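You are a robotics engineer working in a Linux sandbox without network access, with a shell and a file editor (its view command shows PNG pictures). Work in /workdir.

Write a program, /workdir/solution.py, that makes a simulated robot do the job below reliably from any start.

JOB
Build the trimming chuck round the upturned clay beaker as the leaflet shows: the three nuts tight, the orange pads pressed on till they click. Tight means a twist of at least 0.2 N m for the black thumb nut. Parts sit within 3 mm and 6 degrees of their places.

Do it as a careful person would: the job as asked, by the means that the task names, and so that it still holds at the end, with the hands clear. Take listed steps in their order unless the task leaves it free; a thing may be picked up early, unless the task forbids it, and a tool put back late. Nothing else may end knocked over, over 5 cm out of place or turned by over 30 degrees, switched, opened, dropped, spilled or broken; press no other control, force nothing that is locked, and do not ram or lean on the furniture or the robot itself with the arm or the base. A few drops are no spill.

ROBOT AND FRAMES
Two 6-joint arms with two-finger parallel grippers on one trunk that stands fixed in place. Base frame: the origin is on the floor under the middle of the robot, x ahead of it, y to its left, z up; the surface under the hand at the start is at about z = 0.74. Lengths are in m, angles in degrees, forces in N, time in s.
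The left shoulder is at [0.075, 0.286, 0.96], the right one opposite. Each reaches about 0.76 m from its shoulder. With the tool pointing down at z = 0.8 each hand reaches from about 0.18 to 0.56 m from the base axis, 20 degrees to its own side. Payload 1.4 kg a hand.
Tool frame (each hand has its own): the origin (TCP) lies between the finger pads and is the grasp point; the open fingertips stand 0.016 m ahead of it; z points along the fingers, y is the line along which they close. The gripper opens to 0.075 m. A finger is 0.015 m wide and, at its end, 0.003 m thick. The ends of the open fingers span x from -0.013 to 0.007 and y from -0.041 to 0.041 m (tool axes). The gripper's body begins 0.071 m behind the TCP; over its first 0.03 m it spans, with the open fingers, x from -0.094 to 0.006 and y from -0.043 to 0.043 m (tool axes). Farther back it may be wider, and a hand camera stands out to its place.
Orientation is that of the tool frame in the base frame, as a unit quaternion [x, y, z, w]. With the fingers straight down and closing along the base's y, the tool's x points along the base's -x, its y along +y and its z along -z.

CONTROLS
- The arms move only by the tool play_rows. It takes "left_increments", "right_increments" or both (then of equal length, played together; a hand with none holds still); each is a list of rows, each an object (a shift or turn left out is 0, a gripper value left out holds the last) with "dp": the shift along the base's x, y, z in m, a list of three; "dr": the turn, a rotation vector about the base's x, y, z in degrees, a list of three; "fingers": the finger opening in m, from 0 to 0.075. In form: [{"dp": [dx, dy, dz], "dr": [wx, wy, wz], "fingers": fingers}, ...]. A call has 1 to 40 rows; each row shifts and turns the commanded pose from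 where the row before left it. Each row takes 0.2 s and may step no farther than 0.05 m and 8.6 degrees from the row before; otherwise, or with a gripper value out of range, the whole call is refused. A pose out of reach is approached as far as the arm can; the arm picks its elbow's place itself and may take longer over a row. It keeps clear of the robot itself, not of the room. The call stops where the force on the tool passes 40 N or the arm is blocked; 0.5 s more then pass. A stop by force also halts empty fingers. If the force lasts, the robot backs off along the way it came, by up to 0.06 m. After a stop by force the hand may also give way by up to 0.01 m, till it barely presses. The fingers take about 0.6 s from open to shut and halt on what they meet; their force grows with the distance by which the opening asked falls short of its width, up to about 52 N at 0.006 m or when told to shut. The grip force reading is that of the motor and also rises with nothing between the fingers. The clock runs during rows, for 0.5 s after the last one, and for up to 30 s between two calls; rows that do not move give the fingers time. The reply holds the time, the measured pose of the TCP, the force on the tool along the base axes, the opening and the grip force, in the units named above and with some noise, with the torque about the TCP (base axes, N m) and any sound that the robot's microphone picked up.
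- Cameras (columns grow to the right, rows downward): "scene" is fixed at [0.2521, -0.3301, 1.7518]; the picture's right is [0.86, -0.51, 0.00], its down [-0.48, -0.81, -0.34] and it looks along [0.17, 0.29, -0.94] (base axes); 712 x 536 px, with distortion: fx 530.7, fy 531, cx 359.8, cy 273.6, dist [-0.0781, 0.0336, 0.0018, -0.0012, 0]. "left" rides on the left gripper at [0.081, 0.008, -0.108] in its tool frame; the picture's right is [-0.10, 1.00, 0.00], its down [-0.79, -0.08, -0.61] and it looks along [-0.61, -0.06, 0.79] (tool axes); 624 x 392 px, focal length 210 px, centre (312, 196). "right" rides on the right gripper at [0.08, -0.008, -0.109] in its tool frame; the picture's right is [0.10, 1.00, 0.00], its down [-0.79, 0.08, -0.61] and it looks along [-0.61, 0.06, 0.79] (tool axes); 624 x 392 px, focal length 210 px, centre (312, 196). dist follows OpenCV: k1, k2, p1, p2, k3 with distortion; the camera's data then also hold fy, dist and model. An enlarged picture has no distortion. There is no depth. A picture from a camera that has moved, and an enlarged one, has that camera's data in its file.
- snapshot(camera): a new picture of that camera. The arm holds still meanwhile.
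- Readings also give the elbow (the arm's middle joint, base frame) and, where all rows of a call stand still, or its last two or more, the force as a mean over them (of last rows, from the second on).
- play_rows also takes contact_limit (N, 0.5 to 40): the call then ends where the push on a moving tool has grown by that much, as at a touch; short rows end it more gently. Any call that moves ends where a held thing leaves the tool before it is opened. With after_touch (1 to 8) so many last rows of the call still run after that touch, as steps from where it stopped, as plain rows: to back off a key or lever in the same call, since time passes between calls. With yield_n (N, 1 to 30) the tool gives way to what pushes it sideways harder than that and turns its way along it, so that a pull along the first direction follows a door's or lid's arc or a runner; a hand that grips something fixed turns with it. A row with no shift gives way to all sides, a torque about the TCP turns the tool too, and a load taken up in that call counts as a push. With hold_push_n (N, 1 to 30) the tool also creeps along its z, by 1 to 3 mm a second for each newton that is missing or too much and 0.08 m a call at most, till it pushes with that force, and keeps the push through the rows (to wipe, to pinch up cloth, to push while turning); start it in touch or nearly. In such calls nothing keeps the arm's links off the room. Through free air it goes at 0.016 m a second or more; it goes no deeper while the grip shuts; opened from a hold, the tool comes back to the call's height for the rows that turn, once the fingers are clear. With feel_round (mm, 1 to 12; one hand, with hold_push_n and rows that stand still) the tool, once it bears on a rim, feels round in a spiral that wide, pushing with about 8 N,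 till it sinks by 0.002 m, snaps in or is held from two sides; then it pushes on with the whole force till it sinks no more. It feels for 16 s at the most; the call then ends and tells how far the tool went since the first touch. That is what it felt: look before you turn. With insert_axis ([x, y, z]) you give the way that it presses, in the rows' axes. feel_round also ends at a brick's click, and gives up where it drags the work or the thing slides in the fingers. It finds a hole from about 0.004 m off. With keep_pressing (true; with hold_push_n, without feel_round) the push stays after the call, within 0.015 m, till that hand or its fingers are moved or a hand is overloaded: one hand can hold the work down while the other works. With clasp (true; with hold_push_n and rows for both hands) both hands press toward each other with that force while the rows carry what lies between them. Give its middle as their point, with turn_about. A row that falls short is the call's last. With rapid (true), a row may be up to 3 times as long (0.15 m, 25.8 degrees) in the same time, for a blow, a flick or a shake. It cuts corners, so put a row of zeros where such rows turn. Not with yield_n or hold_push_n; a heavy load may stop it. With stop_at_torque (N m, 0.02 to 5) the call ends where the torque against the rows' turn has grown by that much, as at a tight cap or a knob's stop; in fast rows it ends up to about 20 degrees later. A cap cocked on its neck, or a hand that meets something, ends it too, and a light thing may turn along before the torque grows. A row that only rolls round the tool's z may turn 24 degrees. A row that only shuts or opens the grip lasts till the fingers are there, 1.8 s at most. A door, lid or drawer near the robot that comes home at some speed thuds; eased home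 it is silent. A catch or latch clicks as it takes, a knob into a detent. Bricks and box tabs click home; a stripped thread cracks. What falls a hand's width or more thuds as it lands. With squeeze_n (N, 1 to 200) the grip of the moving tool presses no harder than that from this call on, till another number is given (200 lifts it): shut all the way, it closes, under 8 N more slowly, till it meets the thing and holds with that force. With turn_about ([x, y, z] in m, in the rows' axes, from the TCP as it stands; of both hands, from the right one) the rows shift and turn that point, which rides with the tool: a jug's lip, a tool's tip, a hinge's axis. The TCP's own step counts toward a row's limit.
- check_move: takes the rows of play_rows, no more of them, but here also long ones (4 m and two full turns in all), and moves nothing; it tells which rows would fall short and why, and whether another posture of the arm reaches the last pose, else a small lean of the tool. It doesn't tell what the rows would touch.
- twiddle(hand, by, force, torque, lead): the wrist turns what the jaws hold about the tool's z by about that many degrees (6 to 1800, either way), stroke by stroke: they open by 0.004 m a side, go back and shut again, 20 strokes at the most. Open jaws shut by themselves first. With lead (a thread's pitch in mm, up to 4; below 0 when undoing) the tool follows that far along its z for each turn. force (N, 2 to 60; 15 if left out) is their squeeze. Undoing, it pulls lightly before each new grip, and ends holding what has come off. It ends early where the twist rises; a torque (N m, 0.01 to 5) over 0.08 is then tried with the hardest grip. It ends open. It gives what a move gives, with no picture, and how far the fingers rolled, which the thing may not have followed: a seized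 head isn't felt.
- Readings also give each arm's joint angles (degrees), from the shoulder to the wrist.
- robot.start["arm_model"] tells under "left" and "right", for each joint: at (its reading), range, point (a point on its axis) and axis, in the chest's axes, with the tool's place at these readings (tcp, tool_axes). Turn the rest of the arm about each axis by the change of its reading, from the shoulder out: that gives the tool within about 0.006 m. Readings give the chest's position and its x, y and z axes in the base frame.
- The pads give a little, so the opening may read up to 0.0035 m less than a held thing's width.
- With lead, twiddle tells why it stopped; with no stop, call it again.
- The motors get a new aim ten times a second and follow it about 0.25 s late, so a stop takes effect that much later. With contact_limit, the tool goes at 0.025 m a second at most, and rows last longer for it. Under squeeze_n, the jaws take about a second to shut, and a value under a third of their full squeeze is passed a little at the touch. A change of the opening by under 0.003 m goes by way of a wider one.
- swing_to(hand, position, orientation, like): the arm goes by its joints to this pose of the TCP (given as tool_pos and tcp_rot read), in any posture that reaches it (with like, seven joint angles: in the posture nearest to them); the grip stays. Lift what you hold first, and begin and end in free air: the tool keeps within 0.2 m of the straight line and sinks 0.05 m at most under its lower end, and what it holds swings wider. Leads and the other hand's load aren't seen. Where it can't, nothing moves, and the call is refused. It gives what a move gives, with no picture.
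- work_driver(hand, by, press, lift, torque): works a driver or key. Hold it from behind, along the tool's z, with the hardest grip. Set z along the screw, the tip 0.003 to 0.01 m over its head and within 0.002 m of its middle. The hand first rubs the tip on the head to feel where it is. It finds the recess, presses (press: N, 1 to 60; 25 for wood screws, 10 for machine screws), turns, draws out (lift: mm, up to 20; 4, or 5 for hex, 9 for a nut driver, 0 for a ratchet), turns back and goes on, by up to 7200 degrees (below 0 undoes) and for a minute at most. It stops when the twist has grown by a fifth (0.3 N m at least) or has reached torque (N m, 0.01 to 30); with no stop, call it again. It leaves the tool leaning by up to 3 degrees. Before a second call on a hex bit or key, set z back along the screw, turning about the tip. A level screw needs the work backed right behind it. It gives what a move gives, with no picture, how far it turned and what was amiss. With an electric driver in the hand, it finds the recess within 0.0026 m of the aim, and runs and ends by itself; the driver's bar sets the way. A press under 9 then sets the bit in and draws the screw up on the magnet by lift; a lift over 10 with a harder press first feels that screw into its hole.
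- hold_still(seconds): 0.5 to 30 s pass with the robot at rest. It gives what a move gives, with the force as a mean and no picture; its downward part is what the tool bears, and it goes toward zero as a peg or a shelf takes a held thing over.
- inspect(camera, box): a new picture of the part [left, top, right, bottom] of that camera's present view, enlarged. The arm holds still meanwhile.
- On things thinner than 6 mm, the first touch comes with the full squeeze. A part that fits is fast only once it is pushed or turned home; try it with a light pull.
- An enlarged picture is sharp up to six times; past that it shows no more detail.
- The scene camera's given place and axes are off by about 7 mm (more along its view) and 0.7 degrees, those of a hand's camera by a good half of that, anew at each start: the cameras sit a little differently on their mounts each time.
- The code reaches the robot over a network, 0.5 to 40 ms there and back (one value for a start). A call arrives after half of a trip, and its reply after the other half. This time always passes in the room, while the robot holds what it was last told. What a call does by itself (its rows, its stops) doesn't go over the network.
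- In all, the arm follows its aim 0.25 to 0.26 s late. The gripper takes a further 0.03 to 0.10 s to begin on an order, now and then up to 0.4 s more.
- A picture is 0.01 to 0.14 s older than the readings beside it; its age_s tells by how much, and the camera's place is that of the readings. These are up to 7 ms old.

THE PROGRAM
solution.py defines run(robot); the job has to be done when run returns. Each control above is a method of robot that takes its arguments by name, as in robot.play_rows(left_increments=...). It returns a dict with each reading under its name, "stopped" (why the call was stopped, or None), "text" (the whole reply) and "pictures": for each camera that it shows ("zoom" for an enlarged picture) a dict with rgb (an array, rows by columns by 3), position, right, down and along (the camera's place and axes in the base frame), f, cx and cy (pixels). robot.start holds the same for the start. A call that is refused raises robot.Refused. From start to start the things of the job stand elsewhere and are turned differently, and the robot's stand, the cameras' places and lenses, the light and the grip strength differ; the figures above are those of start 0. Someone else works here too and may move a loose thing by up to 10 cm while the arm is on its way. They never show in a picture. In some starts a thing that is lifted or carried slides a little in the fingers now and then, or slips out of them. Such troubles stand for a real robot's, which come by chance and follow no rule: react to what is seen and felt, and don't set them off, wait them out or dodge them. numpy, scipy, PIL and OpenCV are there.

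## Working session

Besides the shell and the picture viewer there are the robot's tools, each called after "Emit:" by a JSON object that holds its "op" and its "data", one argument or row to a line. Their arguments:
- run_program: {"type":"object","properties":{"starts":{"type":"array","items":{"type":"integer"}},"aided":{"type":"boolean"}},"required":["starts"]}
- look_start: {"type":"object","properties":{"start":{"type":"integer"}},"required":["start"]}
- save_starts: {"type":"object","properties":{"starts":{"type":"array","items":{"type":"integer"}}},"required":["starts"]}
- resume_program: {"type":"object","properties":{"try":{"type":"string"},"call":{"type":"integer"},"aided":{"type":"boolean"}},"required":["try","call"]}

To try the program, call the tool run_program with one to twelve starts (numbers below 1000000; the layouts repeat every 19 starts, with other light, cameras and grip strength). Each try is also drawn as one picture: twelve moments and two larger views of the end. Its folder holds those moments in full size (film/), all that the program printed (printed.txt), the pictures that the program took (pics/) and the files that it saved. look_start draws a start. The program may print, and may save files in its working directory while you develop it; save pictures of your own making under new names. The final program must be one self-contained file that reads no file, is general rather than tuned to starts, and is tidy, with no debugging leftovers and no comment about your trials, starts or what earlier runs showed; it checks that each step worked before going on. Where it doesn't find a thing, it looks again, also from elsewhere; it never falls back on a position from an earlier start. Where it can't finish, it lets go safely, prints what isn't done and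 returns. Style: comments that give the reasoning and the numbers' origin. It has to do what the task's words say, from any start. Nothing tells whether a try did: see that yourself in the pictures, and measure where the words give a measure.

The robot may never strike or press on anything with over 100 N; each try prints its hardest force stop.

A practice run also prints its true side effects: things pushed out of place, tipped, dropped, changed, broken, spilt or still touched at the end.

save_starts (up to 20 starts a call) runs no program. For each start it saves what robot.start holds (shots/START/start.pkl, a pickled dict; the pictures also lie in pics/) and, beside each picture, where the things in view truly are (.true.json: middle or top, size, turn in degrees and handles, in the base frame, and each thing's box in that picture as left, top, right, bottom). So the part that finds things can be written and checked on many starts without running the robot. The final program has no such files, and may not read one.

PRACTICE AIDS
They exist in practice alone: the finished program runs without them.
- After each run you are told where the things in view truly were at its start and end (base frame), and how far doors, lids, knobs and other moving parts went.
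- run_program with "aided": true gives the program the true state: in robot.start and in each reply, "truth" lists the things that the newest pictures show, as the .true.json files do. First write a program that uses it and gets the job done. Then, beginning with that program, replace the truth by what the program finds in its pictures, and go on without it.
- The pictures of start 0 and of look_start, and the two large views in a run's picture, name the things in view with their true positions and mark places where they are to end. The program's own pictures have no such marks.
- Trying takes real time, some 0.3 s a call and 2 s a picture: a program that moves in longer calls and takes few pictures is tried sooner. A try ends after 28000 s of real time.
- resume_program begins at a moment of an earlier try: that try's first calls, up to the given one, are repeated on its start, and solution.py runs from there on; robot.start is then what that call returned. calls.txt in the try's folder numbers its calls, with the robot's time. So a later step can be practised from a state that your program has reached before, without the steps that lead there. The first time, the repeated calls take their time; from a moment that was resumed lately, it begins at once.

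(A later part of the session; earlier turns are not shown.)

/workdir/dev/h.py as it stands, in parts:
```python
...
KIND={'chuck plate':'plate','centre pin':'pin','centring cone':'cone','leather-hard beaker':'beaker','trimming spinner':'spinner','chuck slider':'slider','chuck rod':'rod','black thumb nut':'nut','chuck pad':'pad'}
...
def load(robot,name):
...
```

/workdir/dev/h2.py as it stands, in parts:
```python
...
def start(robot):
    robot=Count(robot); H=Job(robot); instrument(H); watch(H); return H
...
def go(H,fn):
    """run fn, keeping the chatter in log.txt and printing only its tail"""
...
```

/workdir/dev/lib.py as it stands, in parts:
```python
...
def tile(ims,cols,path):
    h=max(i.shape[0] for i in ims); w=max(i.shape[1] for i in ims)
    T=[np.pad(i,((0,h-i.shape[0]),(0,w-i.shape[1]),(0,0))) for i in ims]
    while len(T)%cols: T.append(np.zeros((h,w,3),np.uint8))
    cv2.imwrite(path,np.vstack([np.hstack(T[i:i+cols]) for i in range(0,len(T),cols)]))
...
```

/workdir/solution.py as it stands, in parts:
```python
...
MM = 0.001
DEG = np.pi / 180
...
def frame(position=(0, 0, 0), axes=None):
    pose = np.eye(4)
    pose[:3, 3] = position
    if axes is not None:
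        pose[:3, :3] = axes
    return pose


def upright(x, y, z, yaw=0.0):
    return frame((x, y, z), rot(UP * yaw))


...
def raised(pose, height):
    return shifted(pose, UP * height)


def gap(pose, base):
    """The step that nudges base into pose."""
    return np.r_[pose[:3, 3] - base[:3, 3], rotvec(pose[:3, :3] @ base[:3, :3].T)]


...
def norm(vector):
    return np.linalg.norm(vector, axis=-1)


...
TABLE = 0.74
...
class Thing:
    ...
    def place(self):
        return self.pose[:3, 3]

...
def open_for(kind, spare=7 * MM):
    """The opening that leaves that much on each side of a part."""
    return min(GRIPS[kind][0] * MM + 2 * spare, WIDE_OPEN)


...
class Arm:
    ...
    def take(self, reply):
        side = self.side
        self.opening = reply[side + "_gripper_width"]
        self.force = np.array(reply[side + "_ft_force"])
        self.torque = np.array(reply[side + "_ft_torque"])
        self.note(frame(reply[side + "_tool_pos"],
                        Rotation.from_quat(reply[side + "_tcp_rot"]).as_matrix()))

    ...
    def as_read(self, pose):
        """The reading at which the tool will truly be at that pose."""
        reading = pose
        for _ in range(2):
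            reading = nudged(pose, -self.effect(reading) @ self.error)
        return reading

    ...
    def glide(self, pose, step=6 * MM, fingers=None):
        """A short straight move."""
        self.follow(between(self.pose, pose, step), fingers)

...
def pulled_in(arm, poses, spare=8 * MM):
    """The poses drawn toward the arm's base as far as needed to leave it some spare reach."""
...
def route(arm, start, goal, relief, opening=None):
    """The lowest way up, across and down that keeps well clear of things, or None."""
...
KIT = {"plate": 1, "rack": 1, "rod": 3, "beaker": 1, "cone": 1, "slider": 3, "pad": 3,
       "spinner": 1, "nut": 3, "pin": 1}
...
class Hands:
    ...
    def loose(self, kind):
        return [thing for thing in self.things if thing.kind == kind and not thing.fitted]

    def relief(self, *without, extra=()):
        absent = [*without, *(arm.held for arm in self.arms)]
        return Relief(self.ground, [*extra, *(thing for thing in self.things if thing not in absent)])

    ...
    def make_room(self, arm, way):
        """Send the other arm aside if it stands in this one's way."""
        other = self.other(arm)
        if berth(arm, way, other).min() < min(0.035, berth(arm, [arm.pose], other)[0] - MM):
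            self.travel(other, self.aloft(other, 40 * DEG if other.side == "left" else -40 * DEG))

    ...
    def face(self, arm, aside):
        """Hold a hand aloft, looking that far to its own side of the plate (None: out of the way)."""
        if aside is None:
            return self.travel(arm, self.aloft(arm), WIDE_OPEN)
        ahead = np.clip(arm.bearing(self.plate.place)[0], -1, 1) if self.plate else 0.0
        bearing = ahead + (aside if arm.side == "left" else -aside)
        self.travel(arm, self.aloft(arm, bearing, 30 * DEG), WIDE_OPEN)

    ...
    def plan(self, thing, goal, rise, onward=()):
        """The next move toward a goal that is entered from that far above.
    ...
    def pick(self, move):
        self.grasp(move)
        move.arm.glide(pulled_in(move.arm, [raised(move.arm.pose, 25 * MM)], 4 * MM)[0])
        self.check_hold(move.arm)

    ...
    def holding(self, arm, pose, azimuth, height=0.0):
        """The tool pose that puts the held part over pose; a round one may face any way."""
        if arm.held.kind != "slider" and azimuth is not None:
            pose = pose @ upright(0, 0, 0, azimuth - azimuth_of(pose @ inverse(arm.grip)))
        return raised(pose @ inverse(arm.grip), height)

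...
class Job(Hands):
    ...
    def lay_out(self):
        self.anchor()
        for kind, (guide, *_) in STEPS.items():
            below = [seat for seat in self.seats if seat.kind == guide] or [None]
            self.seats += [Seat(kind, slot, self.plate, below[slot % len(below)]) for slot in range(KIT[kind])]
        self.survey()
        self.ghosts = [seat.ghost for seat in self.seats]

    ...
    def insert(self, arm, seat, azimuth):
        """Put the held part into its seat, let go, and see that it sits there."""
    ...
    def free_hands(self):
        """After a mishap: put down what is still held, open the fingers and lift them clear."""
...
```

Emit:
{"op": "run_program", "data": {
  "starts": [38,47,49,52]
}}

```text
start 38: the program ran to its end; ended at 1537 s after 1188 calls; force stops 0; side effects: none; picture: runs/034_start38/film.png
truly, at the start (base frame, m): chuck plate middle [0.513, -0.115, 0.77], turned -90.0 degrees; centre pin middle [0.598, -0.263, 0.763], turned 0.0 degrees; centring cone middle [0.519, -0.387, 0.752], turned 78.0 degrees; leather-hard beaker middle [0.29, -0.29, 0.792], turned 79.0 degrees; trimming spinner middle [0.656, -0.302, 0.749], turned 128.0 degrees; chuck slider middle [0.682, -0.15, 0.751], turned -37.0 degrees; chuck rod middle [0.421, -0.349, 0.781], turned -86.0 degrees; chuck slider middle [0.544, 0.112, 0.751], turned -133.0 degrees; chuck rod middle [0.424, -0.393, 0.781], turned -86.0 degrees; chuck slider middle [0.379, 0.211, 0.751], turned 5.0 degrees; chuck rod middle [0.427, -0.437, 0.781], turned -86.0 degrees; black thumb nut middle [0.467, 0.051, 0.747], turned 68.0 degrees; chuck pad middle [0.562, 0.186, 0.749], turned -111.0 degrees; black thumb nut middle [0.645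, 0.127, 0.747], turned -64.0 degrees; chuck pad middle [0.276, -0.056, 0.749], turned -100.0 degrees; black thumb nut middle [0.367, -0.05, 0.747], turned 24.0 degrees
truly, at the end (base frame, m): chuck plate middle [0.513, -0.115, 0.77], turned -90.0 degrees; centre pin middle [0.513, -0.116, 0.785], turned 5.0 degrees; leather-hard beaker middle [0.513, -0.116, 0.828], turned 54.0 degrees; trimming spinner middle [0.513, -0.115, 0.89], turned 149.0 degrees; chuck slider middle [0.476, -0.178, 0.787], turned -120.0 degrees; chuck rod middle [0.564, -0.115, 0.816], turned -66.0 degrees; chuck slider middle [0.477, -0.053, 0.787], turned 121.0 degrees; chuck rod middle [0.489, -0.073, 0.816], turned -41.0 degrees; chuck slider middle [0.586, -0.115, 0.787], turned 0.0 degrees; chuck rod middle [0.488, -0.158, 0.816], turned -6.0 degrees; black thumb nut middle [0.605, -0.115, 0.795], turned -16.0 degrees; chuck pad middle [0.489, -0.073, 0.848], turned -151.0 degrees; black thumb nut middle [0.467, -0.195, 0.795], turned -142.0 degrees; chuck pad middle [0.564, -0.115, 0.848], turned -161.0 degrees; black thumb nut middle [0.467, -0.035, 0.795], turned -47.0 degrees; chuck pad middle [0.488, -0.158, 0.848], turned -7.0 degrees
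The chuck is built: the nuts are tight and the pads have clicked.

start 47: the program ran to its end; ended at 1410 s after 1020 calls; force stops 0; side effects: none; picture: runs/034_start47/film.png
truly, at the start (base frame, m): chuck plate middle [0.503, -0.166, 0.77], turned -96.0 degrees; centre pin middle [0.552, -0.322, 0.763], turned 54.0 degrees; centring cone middle [0.663, -0.379, 0.752], turned -72.0 degrees; leather-hard beaker middle [0.539, -0.474, 0.792], turned 75.0 degrees; trimming spinner middle [0.523, -0.561, 0.749], turned 105.0 degrees; chuck slider middle [0.407, 0.072, 0.751], turned -10.0 degrees; chuck rod middle [0.4, -0.383, 0.781], turned -106.0 degrees; chuck slider middle [0.325, -0.194, 0.751], turned -106.0 degrees; chuck rod middle [0.388, -0.425, 0.781], turned -106.0 degrees; chuck slider middle [0.53, 0.097, 0.751], turned 152.0 degrees; chuck rod middle [0.376, -0.467, 0.781], turned -106.0 degrees; black thumb nut middle [0.397, 0.139, 0.747], turned 90.0 degrees; chuck pad middle [0.617, 0.004, 0.749], turned 93.0 degrees; black thumb nut middle [0.389, 0.207, 0.747], turned -62.0 degrees; chuck pad middle [0.671, -0.151, 0.749], turned -96.0 degrees; black thumb nut middle [0.701, 0.077, 0.747], turned 128.0 degrees
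truly, at the end (base frame, m): chuck plate middle [0.503, -0.166, 0.77], turned -96.0 degrees; centre pin middle [0.503, -0.166, 0.785], turned 77.0 degrees; centring cone middle [0.503, -0.167, 0.788], turned -6.0 degrees; leather-hard beaker middle [0.503, -0.167, 0.828], turned 110.0 degrees; trimming spinner middle [0.502, -0.166, 0.89], turned 150.0 degrees; chuck slider middle [0.576, -0.173, 0.787], turned -6.0 degrees; chuck rod middle [0.482, -0.121, 0.816], turned -71.0 degrees; chuck slider middle [0.459, -0.225, 0.787], turned -126.0 degrees; chuck slider middle [0.473, -0.1, 0.787], turned 114.0 degrees; chuck rod middle [0.473, -0.206, 0.816], turned -31.0 degrees; black thumb nut middle [0.594, -0.175, 0.795], turned 6.0 degrees; chuck pad middle [0.553, -0.171, 0.848], turned 28.0 degrees; black thumb nut middle [0.465, -0.082, 0.795], turned -127.0 degrees; chuck pad middle [0.473, -0.207, 0.848], turned -82.0 degrees; black thumb nut middle [0.449, -0.241, 0.795], turned 43.0 degrees; chuck pad middle [0.482, -0.121, 0.848], turned -45.0 degrees
The chuck is built: the nuts are tight and the pads have clicked.

start 49: the program ran to its end; ended at 1415 s after 1115 calls; force stops 0; side effects: none; picture: runs/034_start49/film.png
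truly, at the start (base frame, m): chuck plate middle [0.529, -0.159, 0.77], turned -93.0 degrees; centre pin middle [0.391, -0.333, 0.763], turned -113.0 degrees; centring cone middle [0.325, -0.485, 0.752], turned -57.0 degrees; leather-hard beaker middle [0.585, -0.535, 0.792], turned -40.0 degrees; trimming spinner middle [0.301, -0.268, 0.749], turned -81.0 degrees; chuck slider middle [0.307, -0.128, 0.751], turned -133.0 degrees; chuck rod middle [0.455, -0.384, 0.781], turned -99.0 degrees; chuck slider middle [0.51, 0.097, 0.751], turned 101.0 degrees; chuck rod middle [0.447, -0.428, 0.781], turned -99.0 degrees; chuck slider middle [0.298, 0.047, 0.751], turned 157.0 degrees; chuck rod middle [0.44, -0.471, 0.781], turned -99.0 degrees; black thumb nut middle [0.308, -0.046, 0.747], turned 174.0 degrees; chuck pad middle [0.54, 0.171, 0.749], turned 88.0 degrees; black thumb nut middle [0.475, 0.007, 0.747], turned 40.0 degrees; chuck pad middle [0.606, 0.1, 0.749], turned -87.0 degrees; black thumb nut middle [0.377, 0.015, 0.747], turned 153.0 degrees
truly, at the end (base frame, m): chuck plate middle [0.529, -0.159, 0.77], turned -93.0 degrees; leather-hard beaker middle [0.529, -0.16, 0.828], turned 0.0 degrees; trimming spinner middle [0.529, -0.159, 0.89], turned -111.0 degrees; chuck slider middle [0.489, -0.221, 0.787], turned -123.0 degrees; chuck slider middle [0.602, -0.163, 0.787], turned -4.0 degrees; chuck rod middle [0.507, -0.115, 0.816], turned -54.0 degrees; chuck slider middle [0.496, -0.094, 0.787], turned 116.0 degrees; chuck rod middle [0.502, -0.201, 0.816], turned -25.0 degrees; black thumb nut middle [0.488, -0.077, 0.795], turned 103.0 degrees; chuck pad middle [0.58, -0.162, 0.848], turned 7.0 degrees; black thumb nut middle [0.479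, -0.236, 0.795], turned 11.0 degrees; chuck pad middle [0.507, -0.115, 0.848], turned -123.0 degrees; black thumb nut middle [0.621, -0.165, 0.795], turned 87.0 degrees; chuck pad middle [0.502, -0.201, 0.848], turned 41.0 degrees; rod block middle [0.451, -0.406, 0.752], turned -100.0 degrees; witness cone middle [0.482, 0.315, 0.764], turned -82.0 degrees
The chuck is built: the nuts are tight and the pads have clicked.

start 52: the program ran to its end; ended at 1539 s after 1498 calls; force stops 0; side effects: none; picture: runs/034_start52/film.png
truly, at the start (base frame, m): chuck plate middle [0.536, -0.113, 0.77], turned -91.0 degrees; centre pin middle [0.583, -0.259, 0.763], turned -143.0 degrees; centring cone middle [0.52, -0.307, 0.752], turned -90.0 degrees; leather-hard beaker middle [0.538, -0.414, 0.792], turned 78.0 degrees; trimming spinner middle [0.651, -0.277, 0.749], turned 141.0 degrees; chuck slider middle [0.488, 0.155, 0.751], turned -178.0 degrees; chuck rod middle [0.372, -0.25, 0.781], turned -89.0 degrees; chuck slider middle [0.416, 0.034, 0.751], turned -1.0 degrees; chuck rod middle [0.373, -0.294, 0.781], turned -89.0 degrees; chuck slider middle [0.278, 0.073, 0.751], turned -170.0 degrees; chuck rod middle [0.374, -0.338, 0.781], turned -89.0 degrees; black thumb nut middle [0.358, -0.071, 0.747], turned -64.0 degrees; chuck pad middle [0.71, 0.151, 0.749], turned 109.0 degrees; black thumb nut middle [0.673, 0.039, 0.747], turned -155.0 degrees; chuck pad middle [0.489, 0.071, 0.749], turned -105.0 degrees; black thumb nut middle [0.341, 0.161, 0.747], turned -114.0 degrees
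truly, at the end (base frame, m): chuck plate middle [0.535, -0.113, 0.77], turned -91.0 degrees; centre pin middle [0.535, -0.112, 0.785], turned -133.0 degrees; centring cone middle [0.535, -0.113, 0.788], turned 10.0 degrees; leather-hard beaker middle [0.535, -0.113, 0.828], turned 113.0 degrees; trimming spinner middle [0.536, -0.113, 0.89], turned 166.0 degrees; chuck slider middle [0.498, -0.175, 0.787], turned -122.0 degrees; chuck rod middle [0.509, -0.155, 0.816], turned -54.0 degrees; chuck slider middle [0.608, -0.114, 0.787], turned -1.0 degrees; chuck rod middle [0.512, -0.068, 0.816], turned -64.0 degrees; chuck slider middle [0.5, -0.048, 0.787], turned 118.0 degrees; chuck rod middle [0.585, -0.114, 0.816], turned -90.0 degrees; black thumb nut middle [0.491, -0.032, 0.795], turned -115.0 degrees; chuck pad middle [0.509, -0.155, 0.848], turned 94.0 degrees; black thumb nut middle [0.487, -0.191, 0.795], turned 130.0 degrees; chuck pad middle [0.585, -0.114, 0.848], turned -150.0 degrees; black thumb nut middle [0.627, -0.115, 0.795], turned 174.0 degrees
The chuck is built: the nuts are tight and the pads have clicked.
```

```bash
cd /workdir; cp solution.py tmp/solution_v1.py; ls runs/034_start38; ls runs/034_start38/film; cat runs/034_start38/printed.txt
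```

```text
calls.txt
film
film.png
pics
printed.txt
solution.py
00_0s.png
01_44s.png
02_82s.png
03_145s.png
04_237s.png
05_371s.png
06_513s.png
07_712s.png
08_880s.png
09_1085s.png
10_1269s.png
11_1537s.png
The chuck is built: the nuts are tight and the pads have clicked.
```

View /workdir/runs/034_start52/film.png

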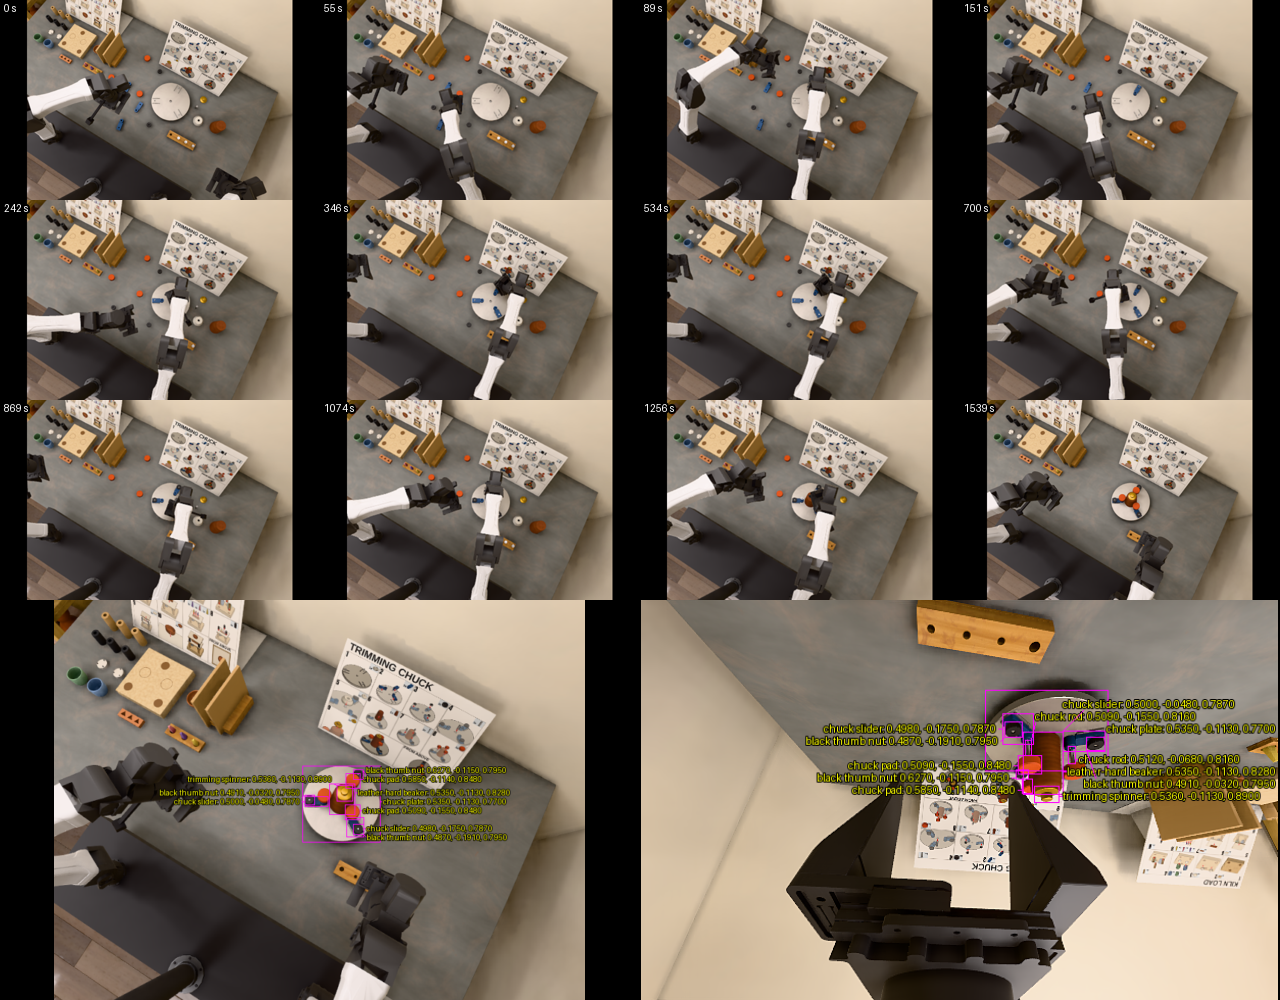

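```bash
cd /workdir; for f in runs/*/log.txt runs/*/printed.txt; do if grep -q "left the tool\|slipped" $f; then echo "== $f"; grep -n "^plan\|left the tool\|slipped" $f | grep -B1 "left the tool\|slipped" | grep -v "^--" | cut -c1-150; fi; done; ls runs | awk -F_ '{print $1}' | uniq -c | tr '\n' ' '; cat dev/h.py
```

```text
== runs/032_start32/log.txt
32:plan slider 3.45 left 12 -5 -80  (0, 0) [0.44 0.15 0.74] [ 0.27 -0.04  0.74]
36:!! note stopped in row 6 (left hand): the held thing left the tool; the commanded pose is now the measured one
527:plan spinner 1.36 right 30 -30 20  (0, 0) [ 0.37 -0.43  0.74] [ 0.59 -0.11  0.88]
531:!! note stopped in row 6 (right hand): the held thing left the tool; the commanded pose is now the measured one
== runs/033_start28/log.txt
35:plan pin 6.76 right 12 39 None lying (0, 0) [ 0.49 -0.36  0.75] [ 0.29 -0.11  0.75]
40:!! note stopped in row 10 (right hand): the held thing left the tool; the commanded pose is now the measured one
== runs/032_start32/printed.txt
1:!! note stopped in row 6 (left hand): the held thing left the tool; the commanded pose is now the measured one
3:!! note stopped in row 6 (right hand): the held thing left the tool; the commanded pose is now the measured one
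== runs/033_start28/printed.txt
1:!! note stopped in row 10 (right hand): the held thing left the tool; the commanded pose is now the measured one
      1 002       1 003       1 004       1 005       1 006       1 007       1 008       1 009       1 010       1 011       1 012       1 013      12 014       1 015       1 016       1 017       1 018       1 019       1 020       1 021       1 022      10 023       8 024       1 025       4 026       1 027       1 028       1 029       8 030       1 031       4 032       4 033       4 034 """dev harness: builds state from truth, logs overlays"""
import sys,os,time; sys.path.insert(0,'/workdir/dev')
from lib import *
KIND={'chuck plate':'plate','centre pin':'pin','centring cone':'cone','leather-hard beaker':'beaker','trimming spinner':'spinner','chuck slider':'slider','chuck rod':'rod','black thumb nut':'nut','chuck pad':'pad'}
def from_truth(t):
    k=KIND[t['name']]; x,y,_=t['centre']; yaw=t['yaw']*DEG
    if k=='plate':
        th=Thing(k,upright(x,y,PLATE_FACE,yaw+90*DEG)); th.fitted=True; return th
    p=upright(x,y,t['foot_top_z'][0],yaw)
    if k=='slider': p=p@frame((-0.0228,0,0))
    return Thing(k,p,STANDING)
class Count:
    def __init__(s,r,n=0): s._r=r; s.n=n; s.start=r.start; s.Refused=r.Refused; s.last=None; s.truth=None; s.t=0
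    def __getattr__(s,k):
        f=getattr(s._r,k)
        def g(**a):
            s.n+=1; r=f(**a); s.last=r; s.t=r.get('time_s',s.t)
            if 'truth' in r: s.truth=r['truth']
            return r
        return g
def overlay(eyes,name):
    ims=[draw(list(g.values())) for g in eyes.last[0] if g]
    if ims: tile(ims,2,name+'.jpg')
def extra(text): return [l for l in text.split('\n') if l and not l.startswith(('left_','right_','chest','time_s','truth')) and 'joints allow' not in l]
KEEP=True
def devhands(robot,start,cls=None):
    robot=Count(robot); H=(cls or Hands)(robot)
    H.things+=[from_truth(t) for t in json.load(open(f'/workdir/shots/{start}/pics/000_scene.true.json'))['things'] if t['name'] in KIND]
    instrument(H); return H
def instrument(H):
    robot=H.robot
    study=H.eyes.study
    def st(P,wanted,*a,**k):
        old=[a_.pose for a_ in H.arms]; ot=[t.pose for t in wanted]; sh=study(P,wanted,*a,**k)
        print(f'[{robot.n}] look',{k.kind:v and round(v,2) for k,v in sh.items()},*[f'{a_.side[0]}d{show6(gap(a_.pose,o))}' for a_,o in zip(H.arms,old) if any(p.arm is a_ for p in P)],*[f'{t.kind}d{show6(gap(t.pose,o))}' for t,o in zip(wanted,ot) if t.kind!='plate'])
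        overlay(H.eyes,'L%04d'%robot.n)
        if KEEP: pickle.dump([[(s.picture.rgb,s.picture.f,s.picture.centre,s.camera.pose,t.kind,id(t),s.thing.pose,[([c.points for c in b[0]],b[1],b[2]) for b in s.blockers()]) for t,s in g.items()] for g in H.eyes.last[0]],open('K%04d.pkl'%robot.n,'wb'))
        return sh
    H.eyes.study=st
def save(H,name):
    mis=H.__dict__.pop('mishaps',None); r=H.robot; st=H.eyes.__dict__.pop('study',None); last=H.eyes.__dict__.pop('last',None)
    class P(pickle.Pickler):
        def persistent_id(s,o): return 'robot' if o is r else None
    P(open(f'/workdir/tmp/{name}.pkl','wb')).dump((H,r.n)); H.eyes.study=st; H.eyes.last=last; H.mishaps=mis; print('SAVED',name,'at call',r.n)
def load(robot,name):
    robot=Count(robot)
    class U(pickle.Unpickler):
        def persistent_load(s,i): return robot
    H,robot.n=U(open(f'/workdir/tmp/{name}.pkl','rb')).load(); instrument(H)
    for t in H.things: t.shape=SHAPES[t.kind]
    for k,v in dict(dropped=[],last_move=None,shunned=np.zeros((2,len(PITCHES),len(AZIMUTHS)))).items(): H.__dict__.setdefault(k,v)
    H.eyes.__dict__.setdefault('mirages',[]); H.mishaps=Trouble,robot.Refused,ValueError,cv2.error
    return H
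def rep(arm,tag,text=''):
    print(f'[{arm.robot.n}]',tag,'lag',show6(gap(arm.reading,arm.command)),'F',arm.force,'T',arm.torque,'w',arm.opening,extra(text))
```

```bash
cd /workdir; for f in runs/02[3-9]*/log.txt runs/03[0-2]*/log.txt; do n=$(grep -c "^=====" $f); echo "$f seats=$n $(grep '^!!' $f | cut -c1-70 | tr '\n' '|')" | cut -c6-330; done; for s in 38 47 49 52; do echo $s $(grep -c . runs/034_start$s/calls.txt); done; head -3 runs/034_start52/calls.txt
```

```text
023_start1/log.txt seats=0 
023_start10/log.txt seats=0 
023_start2/log.txt seats=0 
023_start3/log.txt seats=0 
023_start4/log.txt seats=0 
023_start5/log.txt seats=0 
023_start6/log.txt seats=0 
023_start7/log.txt seats=0 
023_start8/log.txt seats=0 
023_start9/log.txt seats=0 
024_start11/log.txt seats=0 
024_start12/log.txt seats=0 
024_start13/log.txt seats=0 
024_start14/log.txt seats=0 
024_start15/log.txt seats=0 
024_start16/log.txt seats=0 
024_start17/log.txt seats=0 
024_start18/log.txt seats=0 
026_start1/log.txt seats=18 !! spinner: the spinner will not go in|
026_start16/log.txt seats=19 !! nut 1: the nut is not where it should be|!! rod 2: the rod is not where it should be|
026_start18/log.txt seats=21 !! slider 1: the spinner is not where it should be|!! pad 1: the pad is not where it should be|!! spinner: no hand can take the spinner|!! spinner: no hand can take the spinner|!! spinner: no hand can take the spinner|!! spinner: no hand can take the spinner|
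026_start7/log.txt seats=19 !! slider 1: the pad is not where it should be|!! spinner: the spinner will not go in|
030_start21/log.txt seats=20 !! slider 2: the slider 2 will not go in|!! slider 2: the slider 2 will not go in|!! slider 2: the slider 2 will not go in|
030_start22/log.txt seats=23 !! pin: the pad has been moved|!! cone: the cone is not where it should be|!! spinner: the right arm was stopped on its way|!! spinner: the spinner is not where it should be|!! spinner: the spinner is not where it should be|!! spinner: the spinner is not where it should be|!! spinner: the spinne
030_start23/log.txt seats=14 !! slider 3: the slider is not where it should be|!! nut 2: the pad has been moved|!! pin: the pin is not where it should be|!! pin: no hand can take the pin|!! pin: no hand can take the pin|!! pin: no hand can take the pin|!! pin: no hand can take the pin|!! pin: no hand can take the pin|
030_start24/log.txt seats=17 
030_start29/log.txt seats=17 
030_start34/log.txt seats=17 
030_start36/log.txt seats=19 !! slider 3: the slider 3 will not go in|!! rod 2: the right arm was stopped on its way|!! rod 2: the fingers missed the rod|!! rod 2: the fingers missed the rod|!! rod 2: the fingers missed the rod|!! rod 2: the fingers missed the rod|!! rod 2: the fingers missed the rod|!! rod 2: the fingers m
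030_start37/log.txt seats=19 !! slider 3: the slider is not where it should be|!! nut 1: the spinner has been moved|
031_start36/log.txt seats=1 
032_start25/log.txt seats=17 
032_start27/log.txt seats=17 
032_start31/log.txt seats=18 !! the last look: the pad 3 has not stayed in its place|!! pad 3: the pad 3 did not click|!! taking stock: the pad is not where it should be|!! taking stock: the pad is not where it should be|!! taking stock: the pad is not where it should be|!! taking stock: the pad is not where it should be|!!
032_start32/log.txt seats=19 !! note stopped in row 6 (left hand): the held thing left the tool; th|!! slider 1: the left arm was stopped on its way|!! note stopped in row 6 (right hand): the held thing left the tool; t|!! spinner: the right arm was stopped on its way|
38 1188
47 1020
49 1115
52 1498
1 4.9 s play_rows
2 8.4 s play_rows
3 8.5 s inspect
```

```bash
cd /workdir; python -c "
import json
d=json.load(open('shots/0/pics/000_scene.true.json'));print(d.keys());print(d['things'][1])"
cat > dev/stub_land.py <<'EOF'
import sys; sys.path.insert(0,'/workdir/dev')
from h2 import *
def run(robot):
    H=start(robot); R=H.robot
    def f():
        H.lay_out(); rng=np.random.default_rng(int(abs(H.plate.place[0])*1e5))
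        order=['pin','rod','rod','rod','spinner','pad','nut','slider','cone','beaker','pad','nut','slider','pad','nut','slider']
        used=[]
        for kind in order:
            try:
                seat=[s for s in H.seats if s.kind==kind][rng.integers(KIT[kind])]
                goal=seat.ghost.pose
                ms=[H.plan(t,goal,seat.depth+15*MM) for t in H.loose(kind) if t not in used]
                m=min(ms,key=lambda m:m.cost)
                if not np.isfinite(m.cost): print('!! skip',kind); continue
                used.append(m.thing); H.pick(m); a=m.arm
                way=route(a,a.pose,H.holding(a,m.goal,m.placed,seat.depth+15*MM),H.relief(),a.opening)
                H.make_room(a,way)
                k=int(rng.integers(2,max(3,min(9,len(way)-3))))
                rows,last=[],a.command
                for i,p in enumerate(way[:k+3]):
                    c=a.as_read(p); s=gap(c,last); n=int(max(norm(s[:3])/0.049,norm(s[3:])/(8.5*DEG)))+1
                    rows+=[{'dp':(s[:3]/n).tolist(),'dr':(s[3:]/DEG/n).tolist(),'fingers':0.0 if i<k else open_for(kind,8*MM)}]*n; last=c
                r=R.play_rows(**{a.side+'_increments':rows}); a.take(r); a.command=a.reading
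                at=(way[min(k+1,len(way)-1)]@a.grip)[:3,3]; t=a.held; a.held=None
                a.glide(pulled_in(a,[raised(a.pose,30*MM)])[0])
                for b in H.arms: H.face(b,None)
                r=R.snapshot(camera='scene')
                c=[x for x in r['truth'] if KIND.get(x['name'])==kind]
                c=min(c,key=lambda x:norm(np.array(x['centre'][:2])-at[:2])) if c else None
                print('!! LAND',kind,'from',np.round(at,3),'->',c and (np.round((np.array(c['centre'])-at)[:2]/MM), np.round((np.array(c['foot_top_z'])-TABLE)/MM)),'h',round(t.shape.height/MM),'call',R.n)
                if c: t.pose=upright(*c['centre'][:2],c['foot_top_z'][0],c['yaw']*DEG)@frame(-t.shape.middle*[1,1,0])
            except Trouble as e:
                print('!! trouble',kind,e); H.free_hands()
    go(H,f)
EOF
cp dev/stub_land.py solution.py
```

```text
dict_keys(['time_s', 'things'])
{'name': 'centre pin', 'centre': [0.598, -0.263, 0.763], 'size': [0.012, 0.012, 0.046], 'yaw': 0.0, 'tilt': 0, 'foot_top_z': [0.74, 0.786], 'box': [487, 328, 498, 339]}
```

Emit:
{"op": "run_program", "data": {
  "starts": [24,25,27,31],
  "aided": true
}}

```text
start 24: the program ran to its end; ended at 431 s after 335 calls; force stops 0; side effects: none; picture: runs/035_start24/film.png
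truly, at the start (base frame, m): chuck plate middle [0.513, -0.115, 0.77], turned -90.0 degrees; centre pin middle [0.475, -0.383, 0.763], turned -161.0 degrees; centring cone middle [0.54, -0.285, 0.752], turned -119.0 degrees; leather-hard beaker middle [0.594, -0.396, 0.792], turned 177.0 degrees; trimming spinner middle [0.324, -0.135, 0.749], turned -52.0 degrees; chuck slider middle [0.481, 0.058, 0.751], turned -107.0 degrees; chuck rod middle [0.384, -0.352, 0.781], turned -124.0 degrees; chuck slider middle [0.401, 0.18, 0.751], turned -179.0 degrees; chuck rod middle [0.359, -0.388, 0.781], turned -124.0 degrees; chuck slider middle [0.285, -0.044, 0.751], turned 143.0 degrees; chuck rod middle [0.334, -0.425, 0.781], turned -124.0 degrees; black thumb nut middle [0.666, -0.038, 0.747], turned 153.0 degrees; chuck pad middle [0.624, 0.131, 0.749], turned -169.0 degrees; black thumb nut middle [0.369, -0.018, 0.747], turned 11.0 degrees; chuck pad middle [0.607, 0.222, 0.749], turned -9.0 degrees; black thumb nut middle [0.562, 0.117, 0.747], turned 7.0 degrees
truly, at the end (base frame, m): chuck plate middle [0.513, -0.115, 0.77], turned -90.0 degrees; centre pin middle [0.421, -0.273, 0.746], turned 177.0 degrees; centring cone middle [0.555, -0.332, 0.752], turned 134.0 degrees; leather-hard beaker middle [0.615, -0.23, 0.771], turned 141.0 degrees; trimming spinner middle [0.417, -0.119, 0.785], turned -57.0 degrees; chuck slider middle [0.459, 0.041, 0.751], turned -113.0 degrees; chuck rod middle [0.503, -0.235, 0.746], turned -170.0 degrees; chuck slider middle [0.354, 0.064, 0.751], turned 142.0 degrees; chuck rod middle [0.452, -0.35, 0.746], turned 141.0 degrees; chuck slider middle [0.369, -0.031, 0.76], turned 132.0 degrees; chuck rod middle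 [0.335, -0.424, 0.781], turned -138.0 degrees; black thumb nut middle [0.634, -0.073, 0.747], turned 153.0 degrees; chuck pad middle [0.624, 0.131, 0.749], turned -169.0 degrees; black thumb nut middle [0.395, -0.048, 0.747], turned 4.0 degrees; chuck pad middle [0.527, 0.036, 0.749], turned -68.0 degrees; black thumb nut middle [0.564, 0.033, 0.754], turned -91.0 degrees
!! LAND pin from [ 0.5  -0.3   0.81] -> (array([-81.,  24.]), array([-1., 13.])) h 46 call 130
!! LAND rod from [ 0.33 -0.41  0.83] -> (array([  4., -12.]), array([ 5., 77.])) h 72 call 144
!! LAND rod from [ 0.43 -0.29  0.84] -> (array([ 19., -56.]), array([-4., 17.])) h 72 call 158
!! LAND rod from [ 0.44 -0.27  0.83] -> (array([71., 33.]), array([-7., 19.])) h 72 call 173
!! LAND spinner from [ 0.46 -0.1   0.86] -> (array([-46., -16.]), array([36., 55.])) h 19 call 187
!! LAND pad from [0.5  0.07 0.81] -> (array([127.,  61.]), array([ 0., 18.])) h 18 call 201
!! LAND nut from [ 0.42 -0.08  0.83] -> (array([-26.,  30.]), array([ 0., 14.])) h 14 call 215
!! LAND slider from [ 0.43 -0.05  0.83] -> (array([-63.,  16.]), array([ 0., 40.])) h 22 call 230
!! LAND cone from [ 0.53 -0.16  0.82] -> (array([  31., -172.]), array([ 0., 24.])) h 24 call 244
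!! LAND beaker from [ 0.57 -0.25  0.81] -> (array([41., 19.]), array([-19.,  81.])) h 105 call 259
!! LAND pad from [ 0.52 -0.02  0.85] -> (array([10., 53.]), array([ 0., 18.])) h 18 call 273
!! LAND nut from [ 0.55 -0.    0.82] -> (array([18., 36.]), array([-1., 28.])) h 14 call 288
!! LAND slider from [0.34 0.03 0.77] -> (array([16., 35.]), array([ 0., 22.])) h 22 call 303
!! skip pad
!! LAND nut from [ 0.6  -0.1   0.83] -> (array([30., 31.]), array([ 0., 14.])) h 14 call 320
!! LAND slider from [0.42 0.03 0.8 ] -> (array([36.,  7.]), array([ 0., 22.])) h 22 call 335
[330] look {'slider': 0.92} ld[-0.21 -0.17 -0.21  0.13  0.03 -0.33] sliderd[-1.29  1.17 24.91  0.34 -1.26  0.62]
!! LAND slider from [0.42 0.03 0.8 ] -> (array([36.,  7.]), array([ 0., 22.])) h 22 call 335

start 25: the program ran to its end; ended at 416 s after 274 calls; force stops 0; side effects: none; picture: runs/035_start25/film.png
truly, at the start (base frame, m): chuck plate middle [0.583, -0.164, 0.77], turned 4.0 degrees; centre pin middle [0.541, -0.351, 0.763], turned -8.0 degrees; centring cone middle [0.407, -0.184, 0.752], turned 14.0 degrees; leather-hard beaker middle [0.398, -0.418, 0.792], turned 105.0 degrees; trimming spinner middle [0.504, -0.586, 0.749], turned -58.0 degrees; chuck slider middle [0.352, 0.117, 0.751], turned 89.0 degrees; chuck rod middle [0.304, -0.243, 0.781], turned -104.0 degrees; chuck slider middle [0.572, 0.113, 0.751], turned 116.0 degrees; chuck rod middle [0.294, -0.285, 0.781], turned -104.0 degrees; chuck slider middle [0.285, -0.067, 0.751], turned -4.0 degrees; chuck rod middle [0.284, -0.328, 0.781], turned -104.0 degrees; black thumb nut middle [0.329, 0.038, 0.747], turned -129.0 degrees; chuck pad middle [0.644, 0.021, 0.749], turned 1.0 degrees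; black thumb nut middle [0.4, -0.093, 0.747], turned -85.0 degrees; chuck pad middle [0.677, 0.168, 0.749], turned 174.0 degrees; black thumb nut middle [0.556, 0.031, 0.747], turned -27.0 degrees
truly, at the end (base frame, m): chuck plate middle [0.583, -0.164, 0.77], turned 4.0 degrees; centre pin middle [0.559, -0.304, 0.763], turned -1.0 degrees; centring cone middle [0.492, -0.17, 0.79], turned -1.0 degrees; leather-hard beaker middle [0.485, -0.341, 0.792], turned 119.0 degrees; trimming spinner middle [0.545, -0.515, 0.749], turned -48.0 degrees; chuck slider middle [0.423, 0.079, 0.751], turned 90.0 degrees; chuck rod middle [0.304, -0.367, 0.746], turned -10.0 degrees; chuck slider middle [0.568, 0.126, 0.752], turned 143.0 degrees; chuck rod middle [0.382, -0.283, 0.746], turned -51.0 degrees; chuck slider middle [0.285, -0.067, 0.751], turned -4.0 degrees; chuck rod middle [0.231, -0.314, 0.746], turned -99.0 degrees; black thumb nut middle [0.393, 0.029, 0.747], turned -125.0 degrees; chuck pad middle [0.644, 0.021, 0.749], turned 1.0 degrees; black thumb nut middle [0.399, -0.092, 0.747], turned -84.0 degrees; chuck pad middle [0.552, 0.076, 0.749], turned 155.0 degrees; black thumb nut middle [0.546, 0.032, 0.747], turned -29.0 degrees
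!! LAND pin from [ 0.58 -0.27  0.81] -> (array([-21., -39.]), array([ 0., 46.])) h 46 call 78
!! LAND rod from [ 0.49 -0.23  0.83] -> (array([-83., -53.]), array([-6., 18.])) h 72 call 92
!! LAND rod from [ 0.45 -0.28  0.83] -> (array([-63.,  -7.]), array([-5., 17.])) h 72 call 106
!! LAND rod from [ 0.32 -0.34  0.83] -> (array([-15., -24.]), array([-6., 19.])) h 72 call 120
!! LAND spinner from [ 0.57 -0.48  0.81] -> (array([-29., -32.]), array([ 0., 19.])) h 19 call 135
!! LAND pad from [ 0.55 -0.14  0.84] -> (array([ 99., 157.]), array([ 0., 18.])) h 18 call 150
!! trouble nut the nut is not where it should be
!! LAND slider from [ 0.27 -0.08  0.82] -> (array([16.,  9.]), array([ 0., 22.])) h 22 call 170
!! LAND cone from [ 0.56 -0.18  0.82] -> (array([-69.,  13.]), array([35., 65.])) h 24 call 184
!! LAND beaker from [ 0.52 -0.32  0.81] -> (array([-39., -17.]), array([  0., 105.])) h 105 call 199
!! LAND pad from [0.5  0.03 0.78] -> (array([49., 49.]), array([ 0., 18.])) h 18 call 215
!! LAND nut from [ 0.43 -0.11  0.82] -> (array([-36.,  17.]), array([ 0., 14.])) h 14 call 229
!! LAND slider from [0.47 0.01 0.83] -> (array([-43.,  65.]), array([ 0., 22.])) h 22 call 244
!! skip pad
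!! LAND nut from [ 0.56 -0.04  0.82] -> (array([-19.,  70.]), array([ 0., 14.])) h 14 call 258
!! LAND slider from [0.53 0.02 0.78] -> (array([ 36., 110.]), array([ 0., 24.])) h 22 call 274
[269] look {'slider': 0.9} ld[0. 0. 0. 0. 0. 0.] sliderd[-0.05 -1.41 24.1  -0.27 -0.37 -0.19]
!! LAND slider from [0.53 0.02 0.78] -> (array([ 36., 110.]), array([ 0., 24.])) h 22 call 274

start 27: the program ran to its end; ended at 428 s after 283 calls; force stops 0; side effects: none; picture: runs/035_start27/film.png
truly, at the start (base frame, m): chuck plate middle [0.497, -0.137, 0.77], turned -90.0 degrees; centre pin middle [0.592, -0.422, 0.763], turned 131.0 degrees; centring cone middle [0.518, -0.391, 0.752], turned 170.0 degrees; leather-hard beaker middle [0.651, -0.34, 0.792], turned -47.0 degrees; trimming spinner middle [0.314, -0.297, 0.749], turned 130.0 degrees; chuck slider middle [0.714, 0.113, 0.751], turned -122.0 degrees; chuck rod middle [0.425, -0.359, 0.781], turned -101.0 degrees; chuck slider middle [0.324, -0.072, 0.751], turned 36.0 degrees; chuck rod middle [0.417, -0.403, 0.781], turned -101.0 degrees; chuck slider middle [0.431, 0.108, 0.751], turned -21.0 degrees; chuck rod middle [0.408, -0.446, 0.781], turned -101.0 degrees; black thumb nut middle [0.66, -0.239, 0.747], turned -14.0 degrees; chuck pad middle [0.528, 0.061, 0.749], turned -79.0 degrees; black thumb nut middle [0.501, 0.222, 0.747], turned 84.0 degrees; chuck pad middle [0.573, 0.143, 0.749], turned 116.0 degrees; black thumb nut middle [0.294, 0.083, 0.747], turned 144.0 degrees
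truly, at the end (base frame, m): chuck plate middle [0.497, -0.137, 0.77], turned -90.0 degrees; centre pin middle [0.591, -0.421, 0.763], turned 131.0 degrees; centring cone middle [0.518, -0.412, 0.752], turned 163.0 degrees; leather-hard beaker middle [0.511, -0.346, 0.77], turned -87.0 degrees; trimming spinner middle [0.332, -0.359, 0.749], turned 135.0 degrees; chuck slider middle [0.711, 0.114, 0.751], turned -122.0 degrees; chuck rod middle [0.54, -0.253, 0.768], turned 128.0 degrees; chuck slider middle [0.367, -0.061, 0.751], turned 65.0 degrees; chuck rod middle [0.467, -0.312, 0.746], turned -9.0 degrees; chuck slider middle [0.473, 0.08, 0.752], turned -71.0 degrees; black thumb nut middle [0.576, -0.28, 0.747], turned 110.0 degrees; chuck pad middle [0.543, -0.037, 0.785], turned -89.0 degrees; black thumb nut middle [0.5, 0.223, 0.747], turned 83.0 degrees; chuck pad middle [0.436, 0.055, 0.749], turned 100.0 degrees; black thumb nut middle [0.384, 0.017, 0.747], turned 128.0 degrees; chuck pad middle [0.636, -0.046, 0.749], turned -1.0 degrees
!! LAND pin from [ 0.58 -0.4   0.81] -> (array([  8., -25.]), array([ 0., 46.])) h 46 call 78
!! LAND rod from [ 0.51 -0.22  0.81] -> (array([ 26., -31.]), array([-5., 61.])) h 72 call 93
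!! LAND rod from [ 0.46 -0.29  0.8 ] -> (array([ 24., -42.]), array([-5., 18.])) h 72 call 107
!! LAND rod from [ 0.49 -0.33  0.83] -> (array([-17.,  17.]), array([-7., 19.])) h 72 call 121
!! trouble spinner the spinner is not where it should be
!! LAND pad from [ 0.54 -0.1   0.84] -> (array([ 1., 58.]), array([36., 54.])) h 18 call 141
!! LAND nut from [ 0.41 -0.02  0.83] -> (array([-27.,  36.]), array([ 0., 14.])) h 14 call 155
!! LAND slider from [ 0.38 -0.08  0.83] -> (array([-12.,  23.]), array([ 0., 22.])) h 22 call 169
!! trouble cone the cone was not between the fingers
!! LAND beaker from [ 0.64 -0.34  0.83] -> (array([-128.,   -1.]), array([-23.,  84.])) h 105 call 195
!! LAND pad from [0.39 0.02 0.78] -> (array([47., 34.]), array([ 0., 18.])) h 18 call 209
!! LAND nut from [ 0.55 -0.23  0.83] -> (array([ 29., -51.]), array([ 0., 14.])) h 14 call 223
!! LAND slider from [0.47 0.03 0.82] -> (array([ 2., 53.]), array([ 0., 24.])) h 22 call 237
!! LAND pad from [ 0.59 -0.1   0.82] -> (array([-50.,  62.]), array([36., 54.])) h 18 call 253
!! LAND nut from [0.5  0.18 0.82] -> (array([-4., 46.]), array([ 0., 14.])) h 14 call 267
!! LAND slider from [0.69 0.08 0.82] -> (array([18., 35.]), array([ 0., 22.])) h 22 call 283
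[277] look {'slider': 0.91} ld[0. 0. 0. 0. 0. 0.] sliderd[-0.55  0.47 22.35 -0.04 -0.18  0.27]
!! LAND slider from [0.69 0.08 0.82] -> (array([18., 35.]), array([ 0., 22.])) h 22 call 283

start 31: the program ran to its end; ended at 461 s after 316 calls; force stops 0; side effects: none; picture: runs/035_start31/film.png
truly, at the start (base frame, m): chuck plate middle [0.593, -0.106, 0.77], turned -94.0 degrees; centre pin middle [0.756, -0.365, 0.763], turned 96.0 degrees; centring cone middle [0.643, -0.313, 0.752], turned -16.0 degrees; leather-hard beaker middle [0.417, -0.452, 0.792], turned -7.0 degrees; trimming spinner middle [0.642, -0.476, 0.749], turned 17.0 degrees; chuck slider middle [0.685, 0.236, 0.751], turned -179.0 degrees; chuck rod middle [0.384, -0.248, 0.781], turned -124.0 degrees; chuck slider middle [0.324, 0.023, 0.751], turned 74.0 degrees; chuck rod middle [0.359, -0.284, 0.781], turned -124.0 degrees; chuck slider middle [0.352, 0.183, 0.751], turned 112.0 degrees; chuck rod middle [0.335, -0.321, 0.781], turned -124.0 degrees; black thumb nut middle [0.555, -0.297, 0.747], turned -134.0 degrees; chuck pad middle [0.432, 0.054, 0.749], turned 123.0 degrees; black thumb nut middle [0.427, -0.039, 0.747], turned 103.0 degrees; chuck pad middle [0.627, 0.072, 0.749], turned -81.0 degrees; black thumb nut middle [0.368, 0.257, 0.747], turned 0.0 degrees
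truly, at the end (base frame, m): chuck plate middle [0.593, -0.106, 0.77], turned -94.0 degrees; centre pin middle [0.785, -0.375, 0.746], turned 72.0 degrees; centring cone middle [0.633, -0.283, 0.752], turned -22.0 degrees; leather-hard beaker middle [0.333, -0.424, 0.771], turned 95.0 degrees; trimming spinner middle [0.64, -0.225, 0.749], turned 39.0 degrees; chuck slider middle [0.681, 0.214, 0.751], turned 174.0 degrees; chuck rod middle [0.455, -0.217, 0.746], turned 149.0 degrees; chuck slider middle [0.352, 0.026, 0.751], turned 67.0 degrees; chuck rod middle [0.371, -0.353, 0.746], turned -174.0 degrees; chuck slider middle [0.359, 0.165, 0.751], turned 117.0 degrees; chuck rod middle [0.448, -0.258, 0.746], turned -65.0 degrees; black thumb nut middle [0.556, -0.296, 0.747], turned -134.0 degrees; chuck pad middle [0.472, -0.005, 0.749], turned 112.0 degrees; black thumb nut middle [0.506, -0.045, 0.783], turned 94.0 degrees; chuck pad middle [0.637, -0.014, 0.785], turned -82.0 degrees; black thumb nut middle [0.382, 0.247, 0.747], turned -2.0 degrees
!! LAND pin from [ 0.73 -0.32  0.81] -> (array([ 50., -53.]), array([-2., 14.])) h 46 call 91
!! LAND rod from [ 0.47 -0.2   0.8 ] -> (array([ -9., -18.]), array([-6., 18.])) h 72 call 106
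!! LAND rod from [ 0.39 -0.29  0.83] -> (array([ 22., -26.]), array([-4., 17.])) h 72 call 121
!! LAND rod from [ 0.41 -0.3   0.83] -> (array([-34., -48.]), array([-6., 18.])) h 72 call 135
!! LAND spinner from [ 0.64 -0.27  0.84] -> (array([  4., -42.]), array([24., 43.])) h 19 call 150
!! LAND pad from [ 0.51 -0.05  0.81] -> (array([-35.,  42.]), array([ 0., 18.])) h 18 call 165
!! LAND nut from [ 0.56 -0.07  0.83] -> (array([-49.,  21.]), array([36., 50.])) h 14 call 179
!! LAND slider from [ 0.38 -0.01  0.82] -> (array([-31.,  34.]), array([ 0., 22.])) h 22 call 194
!! LAND cone from [ 0.63 -0.22  0.81] -> (array([  7., -67.]), array([ 0., 24.])) h 24 call 209
!! LAND beaker from [ 0.43 -0.45  0.82] -> (array([-101.,   27.]), array([-15.,  77.])) h 105 call 224
!! LAND pad from [0.55 0.02 0.82] -> (array([-73., -25.]), array([ 0., 18.])) h 18 call 240
!! LAND nut from [ 0.57 -0.26  0.82] -> (array([-12., -39.]), array([ 0., 14.])) h 14 call 255
!! LAND slider from [0.38 0.08 0.79] -> (array([-29., -52.]), array([ 0., 22.])) h 22 call 269
!! LAND pad from [ 0.64 -0.07  0.85] -> (array([-3., 53.]), array([36., 54.])) h 18 call 284
!! LAND nut from [0.44 0.2  0.82] -> (array([-55.,  42.]), array([ 0., 14.])) h 14 call 301
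!! LAND slider from [0.68 0.14 0.82] -> (array([ 1., 79.]), array([ 0., 22.])) h 22 call 316
[311] look {'slider': 0.85} ld[0. 0. 0. 0. 0. 0.] sliderd[-0.06  0.75 22.31 -0.2  -0.04 -0.11]
!! LAND slider from [0.68 0.14 0.82] -> (array([ 1., 79.]), array([ 0., 22.])) h 22 call 316
```

```bash
cd /workdir; cp tmp/solution_v1.py solution.py; ls runs/035_start24/pics | grep scene | head -40 | tr '\n' ' '; ls runs/035_start24/pics | head -8; cat > dev/d1.py <<'EOF'
import sys; sys.path.insert(0,'/workdir/dev')
from lib import *
ims=[]
for s in (24,25,27,31):
    fs=sorted(glob.glob(f'/workdir/runs/035_start{s}/pics/*_scene.png'))
    a,b=[cv2.imread(f).astype(np.float32) for f in (fs[0] if 0 else fs[-14],fs[-11])]
    tone=lambda x:16*np.sqrt(x+8)
    d=cv2.GaussianBlur(norm(cv2.GaussianBlur(tone(a)-tone(b),(0,0),0.8))**2,(0,0),1.2)**.5
    print(s,fs[-14][-14:],fs[-11][-14:],np.percentile(d,[50,90,99]))
    box=(slice(150,480),slice(200,640))
    ims+=[cv2.resize(x[box],None,fx=1.4,fy=1.4) for x in (b.astype(np.uint8),cv2.cvtColor((d*6).clip(0,255).astype(np.uint8),cv2.COLOR_GRAY2BGR))]
tile(ims,2,'/workdir/tmp/a.jpg')
EOF
python dev/d1.py
```

```text
000_scene.json 000_scene.png 138_scene.json 138_scene.png 155_scene.json 155_scene.png 172_scene.json 172_scene.png 190_scene.json 190_scene.png 206_scene.json 206_scene.png 222_scene.json 222_scene.png 238_scene.json 238_scene.png 255_scene.json 255_scene.png 271_scene.json 271_scene.png 287_scene.json 287_scene.png 302_scene.json 302_scene.png 318_scene.json 318_scene.png 334_scene.json 334_scene.png 352_scene.json 352_scene.png 368_scene.json 368_scene.png 000_left.json
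000_left.png
000_right.json
000_right.png
000_scene.json
000_scene.png
004_zoom.json
004_zoom.png
24 /155_scene.png /206_scene.png [ 1.    1.92 14.33]
25 /087_scene.png /137_scene.png [ 2.57  4.6  23.3 ]
27 /087_scene.png /140_scene.png [ 1.15  2.2  18.82]
31 /138_scene.png /190_scene.png [ 1.59  3.08 23.97]
```

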